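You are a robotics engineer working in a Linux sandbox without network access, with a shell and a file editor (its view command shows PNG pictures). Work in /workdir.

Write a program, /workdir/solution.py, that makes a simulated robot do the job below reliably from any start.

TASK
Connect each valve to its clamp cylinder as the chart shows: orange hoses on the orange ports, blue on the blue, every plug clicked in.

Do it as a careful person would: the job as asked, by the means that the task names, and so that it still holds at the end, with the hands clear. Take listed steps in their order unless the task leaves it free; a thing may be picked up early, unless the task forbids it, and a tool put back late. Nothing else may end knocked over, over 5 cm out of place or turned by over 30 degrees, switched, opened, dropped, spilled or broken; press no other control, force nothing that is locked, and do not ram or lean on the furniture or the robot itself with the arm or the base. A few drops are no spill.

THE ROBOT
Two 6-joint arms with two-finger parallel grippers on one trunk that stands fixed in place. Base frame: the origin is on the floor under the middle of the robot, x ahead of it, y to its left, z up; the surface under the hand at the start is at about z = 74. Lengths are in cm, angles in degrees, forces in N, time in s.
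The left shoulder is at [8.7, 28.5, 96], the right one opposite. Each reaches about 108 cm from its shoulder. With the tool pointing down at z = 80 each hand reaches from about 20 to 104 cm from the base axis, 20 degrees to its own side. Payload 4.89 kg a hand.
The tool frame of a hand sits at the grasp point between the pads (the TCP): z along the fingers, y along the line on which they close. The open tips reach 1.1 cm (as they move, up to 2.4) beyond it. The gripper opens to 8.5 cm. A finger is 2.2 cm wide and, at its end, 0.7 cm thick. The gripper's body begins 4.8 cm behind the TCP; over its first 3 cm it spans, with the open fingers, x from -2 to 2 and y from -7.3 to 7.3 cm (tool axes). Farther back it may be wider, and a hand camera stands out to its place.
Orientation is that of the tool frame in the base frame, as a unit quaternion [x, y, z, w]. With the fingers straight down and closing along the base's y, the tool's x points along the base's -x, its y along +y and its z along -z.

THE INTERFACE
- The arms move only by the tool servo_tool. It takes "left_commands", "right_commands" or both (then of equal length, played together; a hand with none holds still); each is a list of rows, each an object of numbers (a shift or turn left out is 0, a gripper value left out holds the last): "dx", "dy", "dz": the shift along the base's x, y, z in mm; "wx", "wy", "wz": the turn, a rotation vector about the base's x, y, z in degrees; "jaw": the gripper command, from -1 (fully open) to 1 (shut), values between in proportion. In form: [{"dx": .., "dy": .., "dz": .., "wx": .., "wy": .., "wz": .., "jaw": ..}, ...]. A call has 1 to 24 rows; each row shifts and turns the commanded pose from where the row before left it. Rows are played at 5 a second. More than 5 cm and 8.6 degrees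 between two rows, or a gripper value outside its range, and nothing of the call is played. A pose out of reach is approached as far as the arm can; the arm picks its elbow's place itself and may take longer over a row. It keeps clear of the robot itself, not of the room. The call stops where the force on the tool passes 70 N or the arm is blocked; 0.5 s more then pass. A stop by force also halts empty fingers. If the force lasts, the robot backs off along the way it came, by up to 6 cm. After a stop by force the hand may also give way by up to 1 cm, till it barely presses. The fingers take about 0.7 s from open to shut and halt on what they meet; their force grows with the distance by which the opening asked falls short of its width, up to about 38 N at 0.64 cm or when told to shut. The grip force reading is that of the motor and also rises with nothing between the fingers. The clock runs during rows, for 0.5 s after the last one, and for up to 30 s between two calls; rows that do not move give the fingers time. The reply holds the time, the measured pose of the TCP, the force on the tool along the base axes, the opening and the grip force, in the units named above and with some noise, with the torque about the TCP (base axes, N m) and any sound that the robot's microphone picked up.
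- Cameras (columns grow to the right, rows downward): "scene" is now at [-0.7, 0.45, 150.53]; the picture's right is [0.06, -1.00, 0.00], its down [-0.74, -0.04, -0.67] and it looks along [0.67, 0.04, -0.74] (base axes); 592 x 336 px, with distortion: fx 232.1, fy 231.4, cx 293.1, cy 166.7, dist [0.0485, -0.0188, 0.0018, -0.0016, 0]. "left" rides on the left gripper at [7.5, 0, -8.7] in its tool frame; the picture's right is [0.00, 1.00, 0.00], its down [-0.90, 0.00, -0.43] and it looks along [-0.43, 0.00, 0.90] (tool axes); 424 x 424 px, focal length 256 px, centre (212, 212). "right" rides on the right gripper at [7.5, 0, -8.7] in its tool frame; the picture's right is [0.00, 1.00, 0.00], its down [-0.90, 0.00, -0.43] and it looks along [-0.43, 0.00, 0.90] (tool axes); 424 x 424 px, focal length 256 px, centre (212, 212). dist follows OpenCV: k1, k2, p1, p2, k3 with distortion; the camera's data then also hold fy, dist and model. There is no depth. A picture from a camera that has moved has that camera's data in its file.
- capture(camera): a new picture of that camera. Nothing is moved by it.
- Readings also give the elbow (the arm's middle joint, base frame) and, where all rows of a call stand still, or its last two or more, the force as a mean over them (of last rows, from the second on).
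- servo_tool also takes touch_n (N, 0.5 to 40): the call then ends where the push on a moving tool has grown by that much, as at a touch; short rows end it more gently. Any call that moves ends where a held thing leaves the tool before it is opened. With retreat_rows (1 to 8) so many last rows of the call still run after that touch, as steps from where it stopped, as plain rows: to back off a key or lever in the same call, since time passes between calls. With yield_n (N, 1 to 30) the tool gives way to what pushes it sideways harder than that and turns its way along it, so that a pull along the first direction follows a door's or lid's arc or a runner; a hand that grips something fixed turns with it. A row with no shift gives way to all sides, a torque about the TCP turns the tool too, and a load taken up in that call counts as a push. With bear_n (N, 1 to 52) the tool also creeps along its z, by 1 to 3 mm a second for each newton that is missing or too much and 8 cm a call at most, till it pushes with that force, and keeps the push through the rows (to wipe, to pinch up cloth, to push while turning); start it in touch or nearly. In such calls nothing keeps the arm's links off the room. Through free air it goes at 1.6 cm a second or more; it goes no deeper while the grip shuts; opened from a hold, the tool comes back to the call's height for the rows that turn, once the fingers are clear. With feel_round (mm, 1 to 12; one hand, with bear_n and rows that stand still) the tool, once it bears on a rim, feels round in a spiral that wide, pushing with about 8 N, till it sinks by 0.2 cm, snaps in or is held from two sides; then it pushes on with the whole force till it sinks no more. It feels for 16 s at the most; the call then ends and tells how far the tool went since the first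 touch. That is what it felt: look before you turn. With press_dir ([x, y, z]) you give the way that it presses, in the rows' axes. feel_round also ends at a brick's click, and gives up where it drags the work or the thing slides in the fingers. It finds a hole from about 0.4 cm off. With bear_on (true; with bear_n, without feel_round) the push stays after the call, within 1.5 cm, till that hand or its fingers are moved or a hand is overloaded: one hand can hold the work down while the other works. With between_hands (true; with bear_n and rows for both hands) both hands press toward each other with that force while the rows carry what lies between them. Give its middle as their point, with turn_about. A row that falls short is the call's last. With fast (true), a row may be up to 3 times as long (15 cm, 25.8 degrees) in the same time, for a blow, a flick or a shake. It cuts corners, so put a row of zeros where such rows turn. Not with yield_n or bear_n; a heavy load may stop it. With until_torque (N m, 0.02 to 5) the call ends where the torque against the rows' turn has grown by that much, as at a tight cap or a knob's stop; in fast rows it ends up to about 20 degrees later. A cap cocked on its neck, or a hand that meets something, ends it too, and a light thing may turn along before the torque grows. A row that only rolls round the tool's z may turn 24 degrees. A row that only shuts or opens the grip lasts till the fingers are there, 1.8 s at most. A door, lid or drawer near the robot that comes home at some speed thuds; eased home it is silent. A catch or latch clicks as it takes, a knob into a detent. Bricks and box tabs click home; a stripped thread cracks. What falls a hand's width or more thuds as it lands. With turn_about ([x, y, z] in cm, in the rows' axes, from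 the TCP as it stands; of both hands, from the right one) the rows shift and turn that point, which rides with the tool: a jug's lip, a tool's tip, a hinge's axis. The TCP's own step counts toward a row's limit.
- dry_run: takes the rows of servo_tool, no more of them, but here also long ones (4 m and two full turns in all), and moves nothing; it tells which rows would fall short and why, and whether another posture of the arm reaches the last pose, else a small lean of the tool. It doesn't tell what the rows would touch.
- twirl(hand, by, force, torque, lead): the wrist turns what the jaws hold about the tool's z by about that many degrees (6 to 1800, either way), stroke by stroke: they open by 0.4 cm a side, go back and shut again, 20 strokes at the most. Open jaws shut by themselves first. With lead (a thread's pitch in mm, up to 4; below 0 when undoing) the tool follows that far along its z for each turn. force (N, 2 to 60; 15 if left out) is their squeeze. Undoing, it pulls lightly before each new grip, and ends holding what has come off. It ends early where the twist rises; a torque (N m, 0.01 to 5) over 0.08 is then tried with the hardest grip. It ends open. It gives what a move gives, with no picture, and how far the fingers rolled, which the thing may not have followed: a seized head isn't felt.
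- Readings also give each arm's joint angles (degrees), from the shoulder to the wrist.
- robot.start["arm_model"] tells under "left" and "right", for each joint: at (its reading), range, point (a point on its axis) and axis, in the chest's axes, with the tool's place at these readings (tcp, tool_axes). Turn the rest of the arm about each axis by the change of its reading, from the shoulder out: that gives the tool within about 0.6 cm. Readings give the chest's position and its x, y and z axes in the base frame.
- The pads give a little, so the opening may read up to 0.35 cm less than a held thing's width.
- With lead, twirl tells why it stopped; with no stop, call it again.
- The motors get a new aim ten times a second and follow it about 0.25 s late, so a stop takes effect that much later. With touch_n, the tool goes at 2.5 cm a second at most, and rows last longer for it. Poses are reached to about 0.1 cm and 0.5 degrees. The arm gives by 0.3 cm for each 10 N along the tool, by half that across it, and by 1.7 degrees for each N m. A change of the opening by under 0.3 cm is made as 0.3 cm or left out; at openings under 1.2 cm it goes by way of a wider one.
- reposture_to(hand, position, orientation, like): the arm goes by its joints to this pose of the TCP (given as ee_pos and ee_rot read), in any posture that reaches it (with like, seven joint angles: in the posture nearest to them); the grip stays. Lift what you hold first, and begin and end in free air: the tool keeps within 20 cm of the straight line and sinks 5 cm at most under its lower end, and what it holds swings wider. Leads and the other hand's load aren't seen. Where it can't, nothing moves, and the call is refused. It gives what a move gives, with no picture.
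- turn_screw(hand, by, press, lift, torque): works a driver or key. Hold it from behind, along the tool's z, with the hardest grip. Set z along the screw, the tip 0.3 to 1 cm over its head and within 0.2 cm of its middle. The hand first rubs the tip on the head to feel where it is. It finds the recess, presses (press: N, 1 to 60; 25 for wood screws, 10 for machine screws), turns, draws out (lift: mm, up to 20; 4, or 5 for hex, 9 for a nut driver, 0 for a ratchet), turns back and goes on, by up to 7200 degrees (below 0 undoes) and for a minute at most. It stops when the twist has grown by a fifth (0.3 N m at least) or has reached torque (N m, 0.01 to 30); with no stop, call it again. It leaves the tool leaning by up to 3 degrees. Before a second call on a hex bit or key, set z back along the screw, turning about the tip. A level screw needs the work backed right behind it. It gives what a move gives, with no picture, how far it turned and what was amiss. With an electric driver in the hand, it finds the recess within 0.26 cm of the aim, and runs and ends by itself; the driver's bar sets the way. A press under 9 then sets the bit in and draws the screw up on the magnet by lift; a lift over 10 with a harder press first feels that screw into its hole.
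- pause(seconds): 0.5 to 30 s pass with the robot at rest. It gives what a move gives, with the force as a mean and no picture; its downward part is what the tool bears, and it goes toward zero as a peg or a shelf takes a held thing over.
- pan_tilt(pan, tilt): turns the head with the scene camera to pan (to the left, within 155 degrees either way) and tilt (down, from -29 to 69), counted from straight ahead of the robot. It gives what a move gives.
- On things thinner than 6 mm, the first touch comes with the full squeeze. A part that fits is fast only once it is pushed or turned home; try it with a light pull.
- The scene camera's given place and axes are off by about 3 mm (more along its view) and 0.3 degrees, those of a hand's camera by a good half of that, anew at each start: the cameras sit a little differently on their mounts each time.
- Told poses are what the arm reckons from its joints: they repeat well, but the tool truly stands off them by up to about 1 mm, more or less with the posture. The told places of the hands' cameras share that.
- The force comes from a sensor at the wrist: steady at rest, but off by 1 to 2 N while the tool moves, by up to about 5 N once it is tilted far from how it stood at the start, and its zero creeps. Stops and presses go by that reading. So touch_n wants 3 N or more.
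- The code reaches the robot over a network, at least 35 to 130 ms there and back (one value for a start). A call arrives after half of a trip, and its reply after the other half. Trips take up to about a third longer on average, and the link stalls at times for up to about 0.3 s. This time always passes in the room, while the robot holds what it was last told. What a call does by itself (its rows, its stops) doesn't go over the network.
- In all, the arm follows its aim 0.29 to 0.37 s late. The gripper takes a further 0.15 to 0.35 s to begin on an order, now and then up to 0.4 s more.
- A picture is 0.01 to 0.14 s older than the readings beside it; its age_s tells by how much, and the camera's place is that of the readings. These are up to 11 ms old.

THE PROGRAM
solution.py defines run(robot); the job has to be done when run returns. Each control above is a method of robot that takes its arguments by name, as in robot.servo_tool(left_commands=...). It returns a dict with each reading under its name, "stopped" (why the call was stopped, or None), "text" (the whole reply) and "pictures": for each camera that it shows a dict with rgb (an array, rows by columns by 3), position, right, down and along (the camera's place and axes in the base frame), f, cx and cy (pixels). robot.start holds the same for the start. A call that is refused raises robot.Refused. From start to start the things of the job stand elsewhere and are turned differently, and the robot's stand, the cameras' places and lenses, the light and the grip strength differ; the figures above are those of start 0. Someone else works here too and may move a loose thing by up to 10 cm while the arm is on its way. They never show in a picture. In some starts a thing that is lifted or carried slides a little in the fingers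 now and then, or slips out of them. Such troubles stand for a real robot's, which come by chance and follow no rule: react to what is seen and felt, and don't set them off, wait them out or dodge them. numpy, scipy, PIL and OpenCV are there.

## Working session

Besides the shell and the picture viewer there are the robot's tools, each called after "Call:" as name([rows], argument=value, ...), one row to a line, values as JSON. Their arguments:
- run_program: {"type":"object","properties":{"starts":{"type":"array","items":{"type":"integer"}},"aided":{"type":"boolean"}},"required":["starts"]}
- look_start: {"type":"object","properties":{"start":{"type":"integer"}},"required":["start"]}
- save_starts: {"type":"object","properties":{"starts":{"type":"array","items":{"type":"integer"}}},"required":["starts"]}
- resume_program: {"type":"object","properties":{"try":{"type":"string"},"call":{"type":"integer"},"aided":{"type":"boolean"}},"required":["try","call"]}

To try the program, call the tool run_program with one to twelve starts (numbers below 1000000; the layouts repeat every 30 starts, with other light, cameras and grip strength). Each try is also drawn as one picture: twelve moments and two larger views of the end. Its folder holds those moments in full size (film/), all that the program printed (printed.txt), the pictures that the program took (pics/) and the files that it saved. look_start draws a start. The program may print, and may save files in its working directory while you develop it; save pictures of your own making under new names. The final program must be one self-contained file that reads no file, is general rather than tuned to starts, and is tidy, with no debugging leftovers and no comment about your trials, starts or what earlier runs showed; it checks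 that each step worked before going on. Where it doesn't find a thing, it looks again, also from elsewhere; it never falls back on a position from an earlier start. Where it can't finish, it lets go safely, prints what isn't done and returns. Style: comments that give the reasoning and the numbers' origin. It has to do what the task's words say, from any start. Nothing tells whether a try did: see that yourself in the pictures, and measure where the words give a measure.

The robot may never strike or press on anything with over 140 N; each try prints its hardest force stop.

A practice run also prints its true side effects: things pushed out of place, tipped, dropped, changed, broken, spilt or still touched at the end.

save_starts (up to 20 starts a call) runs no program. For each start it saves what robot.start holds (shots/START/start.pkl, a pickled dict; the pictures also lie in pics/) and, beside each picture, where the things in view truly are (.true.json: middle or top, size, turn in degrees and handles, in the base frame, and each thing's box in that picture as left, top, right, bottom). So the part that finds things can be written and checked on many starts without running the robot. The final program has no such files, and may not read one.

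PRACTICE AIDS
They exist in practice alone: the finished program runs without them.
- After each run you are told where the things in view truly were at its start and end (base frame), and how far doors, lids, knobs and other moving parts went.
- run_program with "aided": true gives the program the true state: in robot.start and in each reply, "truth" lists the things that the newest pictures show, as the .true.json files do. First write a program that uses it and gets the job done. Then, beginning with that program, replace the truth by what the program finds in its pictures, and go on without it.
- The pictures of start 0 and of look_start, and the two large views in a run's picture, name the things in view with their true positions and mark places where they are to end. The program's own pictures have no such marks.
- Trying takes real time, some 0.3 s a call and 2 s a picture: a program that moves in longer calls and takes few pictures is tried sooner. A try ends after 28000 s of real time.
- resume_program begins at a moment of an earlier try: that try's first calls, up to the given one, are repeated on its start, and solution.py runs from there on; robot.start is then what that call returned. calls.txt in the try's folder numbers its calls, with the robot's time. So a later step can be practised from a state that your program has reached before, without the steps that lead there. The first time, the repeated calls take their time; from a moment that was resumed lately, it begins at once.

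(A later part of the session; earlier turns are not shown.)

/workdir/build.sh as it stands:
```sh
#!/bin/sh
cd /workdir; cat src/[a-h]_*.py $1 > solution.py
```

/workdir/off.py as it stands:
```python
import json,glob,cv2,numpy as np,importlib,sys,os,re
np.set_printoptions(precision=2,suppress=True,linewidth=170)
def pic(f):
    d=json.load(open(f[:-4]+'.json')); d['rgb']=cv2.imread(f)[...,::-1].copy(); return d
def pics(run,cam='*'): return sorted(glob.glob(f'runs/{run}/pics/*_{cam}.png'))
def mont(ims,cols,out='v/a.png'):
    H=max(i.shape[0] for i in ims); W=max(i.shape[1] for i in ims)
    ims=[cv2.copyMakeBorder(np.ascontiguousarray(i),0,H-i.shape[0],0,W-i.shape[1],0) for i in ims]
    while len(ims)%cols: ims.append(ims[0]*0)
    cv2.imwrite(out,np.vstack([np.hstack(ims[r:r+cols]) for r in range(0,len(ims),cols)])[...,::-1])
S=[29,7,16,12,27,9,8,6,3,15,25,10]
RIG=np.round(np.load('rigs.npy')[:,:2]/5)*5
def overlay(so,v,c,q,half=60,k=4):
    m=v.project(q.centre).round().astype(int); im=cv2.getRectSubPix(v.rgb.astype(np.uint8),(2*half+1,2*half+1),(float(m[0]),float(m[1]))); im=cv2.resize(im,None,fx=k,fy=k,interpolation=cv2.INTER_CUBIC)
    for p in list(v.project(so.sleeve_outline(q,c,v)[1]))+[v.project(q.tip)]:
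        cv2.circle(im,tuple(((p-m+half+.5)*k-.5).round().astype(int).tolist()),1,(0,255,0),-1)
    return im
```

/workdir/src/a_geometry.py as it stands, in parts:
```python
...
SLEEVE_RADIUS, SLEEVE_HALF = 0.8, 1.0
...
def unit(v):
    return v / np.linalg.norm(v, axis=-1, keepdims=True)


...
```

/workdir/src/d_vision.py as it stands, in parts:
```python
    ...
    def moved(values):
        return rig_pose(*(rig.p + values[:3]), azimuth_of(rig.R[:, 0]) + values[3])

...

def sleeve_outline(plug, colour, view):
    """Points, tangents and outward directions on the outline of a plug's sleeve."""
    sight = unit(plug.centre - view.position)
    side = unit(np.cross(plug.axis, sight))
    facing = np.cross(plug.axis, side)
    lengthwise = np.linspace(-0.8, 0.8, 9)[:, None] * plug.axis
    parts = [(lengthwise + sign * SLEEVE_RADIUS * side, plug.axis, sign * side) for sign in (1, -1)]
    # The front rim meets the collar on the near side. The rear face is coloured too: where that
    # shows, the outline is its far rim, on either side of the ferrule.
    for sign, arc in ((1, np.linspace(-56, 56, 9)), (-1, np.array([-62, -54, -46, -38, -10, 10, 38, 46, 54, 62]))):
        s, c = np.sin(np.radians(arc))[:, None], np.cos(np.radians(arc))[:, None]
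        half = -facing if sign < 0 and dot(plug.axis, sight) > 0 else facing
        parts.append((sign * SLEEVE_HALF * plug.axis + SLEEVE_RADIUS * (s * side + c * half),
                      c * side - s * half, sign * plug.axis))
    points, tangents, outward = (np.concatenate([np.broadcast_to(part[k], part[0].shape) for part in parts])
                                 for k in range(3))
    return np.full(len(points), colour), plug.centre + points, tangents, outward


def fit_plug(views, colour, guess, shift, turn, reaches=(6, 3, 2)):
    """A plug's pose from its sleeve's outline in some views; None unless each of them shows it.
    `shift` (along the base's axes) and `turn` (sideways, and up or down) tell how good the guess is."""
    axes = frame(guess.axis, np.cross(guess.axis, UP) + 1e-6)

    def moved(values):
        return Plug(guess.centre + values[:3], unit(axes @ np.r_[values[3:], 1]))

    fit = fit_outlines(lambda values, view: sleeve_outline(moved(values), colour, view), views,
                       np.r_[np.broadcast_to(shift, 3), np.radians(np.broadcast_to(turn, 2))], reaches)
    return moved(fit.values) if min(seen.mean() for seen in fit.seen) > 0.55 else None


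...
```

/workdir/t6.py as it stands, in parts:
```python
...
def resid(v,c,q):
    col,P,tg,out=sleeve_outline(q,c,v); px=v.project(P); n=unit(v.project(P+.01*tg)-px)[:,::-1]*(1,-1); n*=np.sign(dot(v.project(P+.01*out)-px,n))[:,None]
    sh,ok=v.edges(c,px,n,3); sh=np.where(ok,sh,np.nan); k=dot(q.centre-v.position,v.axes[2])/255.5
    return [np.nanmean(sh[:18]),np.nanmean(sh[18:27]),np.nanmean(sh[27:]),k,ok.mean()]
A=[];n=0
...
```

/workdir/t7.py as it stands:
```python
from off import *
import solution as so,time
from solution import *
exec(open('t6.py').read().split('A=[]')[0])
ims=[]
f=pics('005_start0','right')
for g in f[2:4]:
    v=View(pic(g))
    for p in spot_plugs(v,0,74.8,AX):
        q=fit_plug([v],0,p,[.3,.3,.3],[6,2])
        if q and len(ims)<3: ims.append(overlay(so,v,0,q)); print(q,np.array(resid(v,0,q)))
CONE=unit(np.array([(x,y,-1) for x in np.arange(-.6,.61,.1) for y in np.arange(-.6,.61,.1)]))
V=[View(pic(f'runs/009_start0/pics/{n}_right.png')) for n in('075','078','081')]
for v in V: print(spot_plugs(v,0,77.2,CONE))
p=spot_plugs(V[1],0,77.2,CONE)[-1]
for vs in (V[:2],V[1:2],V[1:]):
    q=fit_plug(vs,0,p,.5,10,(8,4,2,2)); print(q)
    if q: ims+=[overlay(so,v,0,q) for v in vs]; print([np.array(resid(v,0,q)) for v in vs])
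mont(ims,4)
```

View /workdir/v/a.png

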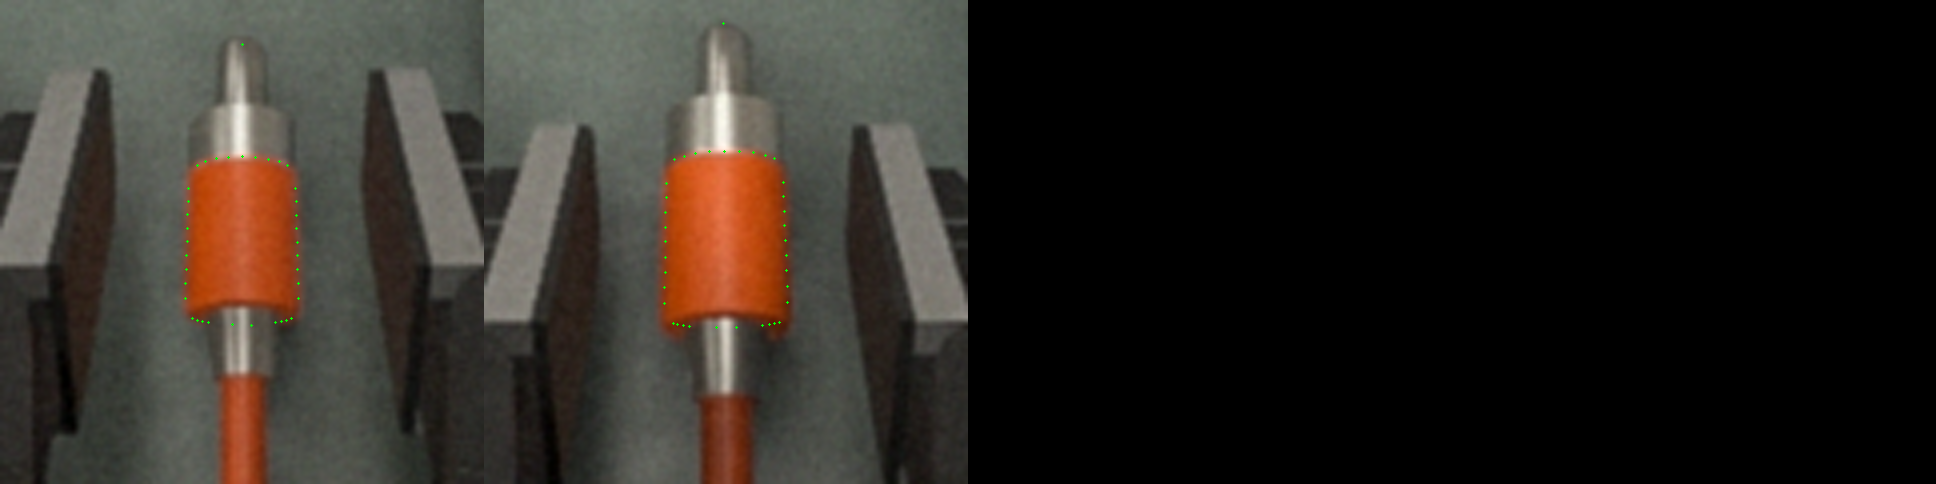

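```bash
cd /workdir && python3 - <<'E'
s=open('src/d_vision.py').read()
a=s.index('def sleeve_outline'); b=s.index('def fit_plug')
s=s[:a]+'''def sleeve_outline(plug, colour, view):
    """The sleeve's two sides and the rim where it meets the collar. Its rear end is left out:
    that face is now lit and now in shadow, so its edge can't be relied on."""
    side = unit(np.cross(plug.axis, plug.centre - view.position))
    facing = np.cross(plug.axis, side)
    lengthwise = np.linspace(-0.82, 0.82, 12)[:, None] * plug.axis
    s, c = (f(np.radians(np.linspace(-55, 55, 12)))[:, None] for f in (np.sin, np.cos))
    points = np.r_[lengthwise + SLEEVE_RADIUS * side, lengthwise - SLEEVE_RADIUS * side,
                   SLEEVE_HALF * plug.axis + SLEEVE_RADIUS * (s * side + c * facing)]
    tangents = np.r_[np.tile(plug.axis, (24, 1)), c * side - s * facing]
    return np.full(36, colour), plug.centre + points, tangents, np.repeat([side, -side, plug.axis], 12, 0)


'''+s[b:]
s=s.replace('''    return moved(fit.values) if min(seen.mean() for seen in fit.seen) > 0.55 else None''','''    return moved(fit.values) if min(seen.reshape(3, -1).mean(1).min() for seen in fit.seen) > 0.45 else None''')
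open('src/d_vision.py','w').write(s)
E
./build.sh; sed -i 's/sh\[:18\]),np.nanmean(sh\[18:27\]),np.nanmean(sh\[27:\])/sh[:12]),np.nanmean(sh[12:24]),np.nanmean(sh[24:])/' t6.py; sed -i 's/^p=spot_plugs(V\[1\],0,77.2,CONE)\[-1\]/p=spot_plugs(V[1],0,77.2,CONE)[1]/; /^for v in V: print/d' t7.py; python3 -W ignore t6.py | head -3;  python3 -W ignore t7.py; python3 - <<'E'
import pickle
L=pickle.load(open('/workdir/runs/009_start0/log.pkl','rb'))
for l in L[:3]: print([t for t in (l['truth'] or []) if 'plug' in t['name'] and t['centre'][2]>75.5])
E
```

```text
8 7 8 8 8 8 8 8 8 8 8 8 8 8 7 8 8 8 8 8 8 8 8 8 
[ 0.   -0.14 -0.14 -0.15  0.13  1.  ] [0.   0.13 0.13 0.12 0.   0.01]
[ 1.   -0.3  -0.31 -0.3   0.13  1.  ] [0.   0.09 0.1  0.08 0.   0.03]
Plug(centre=array([ 52.51, -19.48,  74.61]), axis=array([ 0.07,  1.  , -0.  ])) [-0.22 -0.23 -0.22  0.06  1.  ]
Plug(centre=array([ 52.52, -19.45,  74.59]), axis=array([0.07, 1.  , 0.01])) [-0.18 -0.21 -0.13  0.05  1.  ]
Plug(centre=array([ 63.64, -13.83,  77.35]), axis=array([ 0.11,  0.04, -0.99]))
[array([ 0.11, -0.11, -0.05,  0.12,  1.  ]), array([-0.22, -0.07, -0.12,  0.06,  1.  ])]
Plug(centre=array([ 63.74, -13.82,  77.3 ]), axis=array([ 0.07,  0.04, -1.  ]))
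[array([-0.06, -0.08, -0.01,  0.06,  1.  ])]
Plug(centre=array([ 63.91, -13.81,  77.23]), axis=array([ 0.04,  0.04, -1.  ]))
[array([ 0.4 , -0.28,  0.12,  0.07,  1.  ]), array([-0.66, -0.  , -0.36,  0.05,  1.  ])]
[{'name': 'orange hose plug', 'centre': [63.8, -13.7, 76.5], 'size': [1.6, 1.6, 5.0], 'yaw': 62.0, 'tilt': 6, 'foot_top_z': [73.9, 79.1]}, {'name': 'orange hose plug', 'centre': [65.8, -7.0, 80.1], 'size': [1.6, 1.6, 5.0], 'yaw': 59.0, 'tilt': 0, 'foot_top_z': [77.6, 82.6]}]
[{'name': 'orange hose plug', 'centre': [63.8, -13.7, 76.5], 'size': [1.6, 1.6, 5.0], 'yaw': 62.0, 'tilt': 6, 'foot_top_z': [73.9, 79.1]}, {'name': 'orange hose plug', 'centre': [65.8, -7.0, 80.1], 'size': [1.6, 1.6, 5.0], 'yaw': 59.0, 'tilt': 0, 'foot_top_z': [77.6, 82.6]}]
[{'name': 'orange hose plug', 'centre': [63.8, -13.4, 76.5], 'size': [1.6, 1.6, 5.0], 'yaw': 61.0, 'tilt': 5, 'foot_top_z': [73.9, 79.1]}, {'name': 'orange hose plug', 'centre': [65.8, -7.0, 80.1], 'size': [1.6, 1.6, 5.0], 'yaw': 59.0, 'tilt': 0, 'foot_top_z': [77.6, 82.6]}]
```

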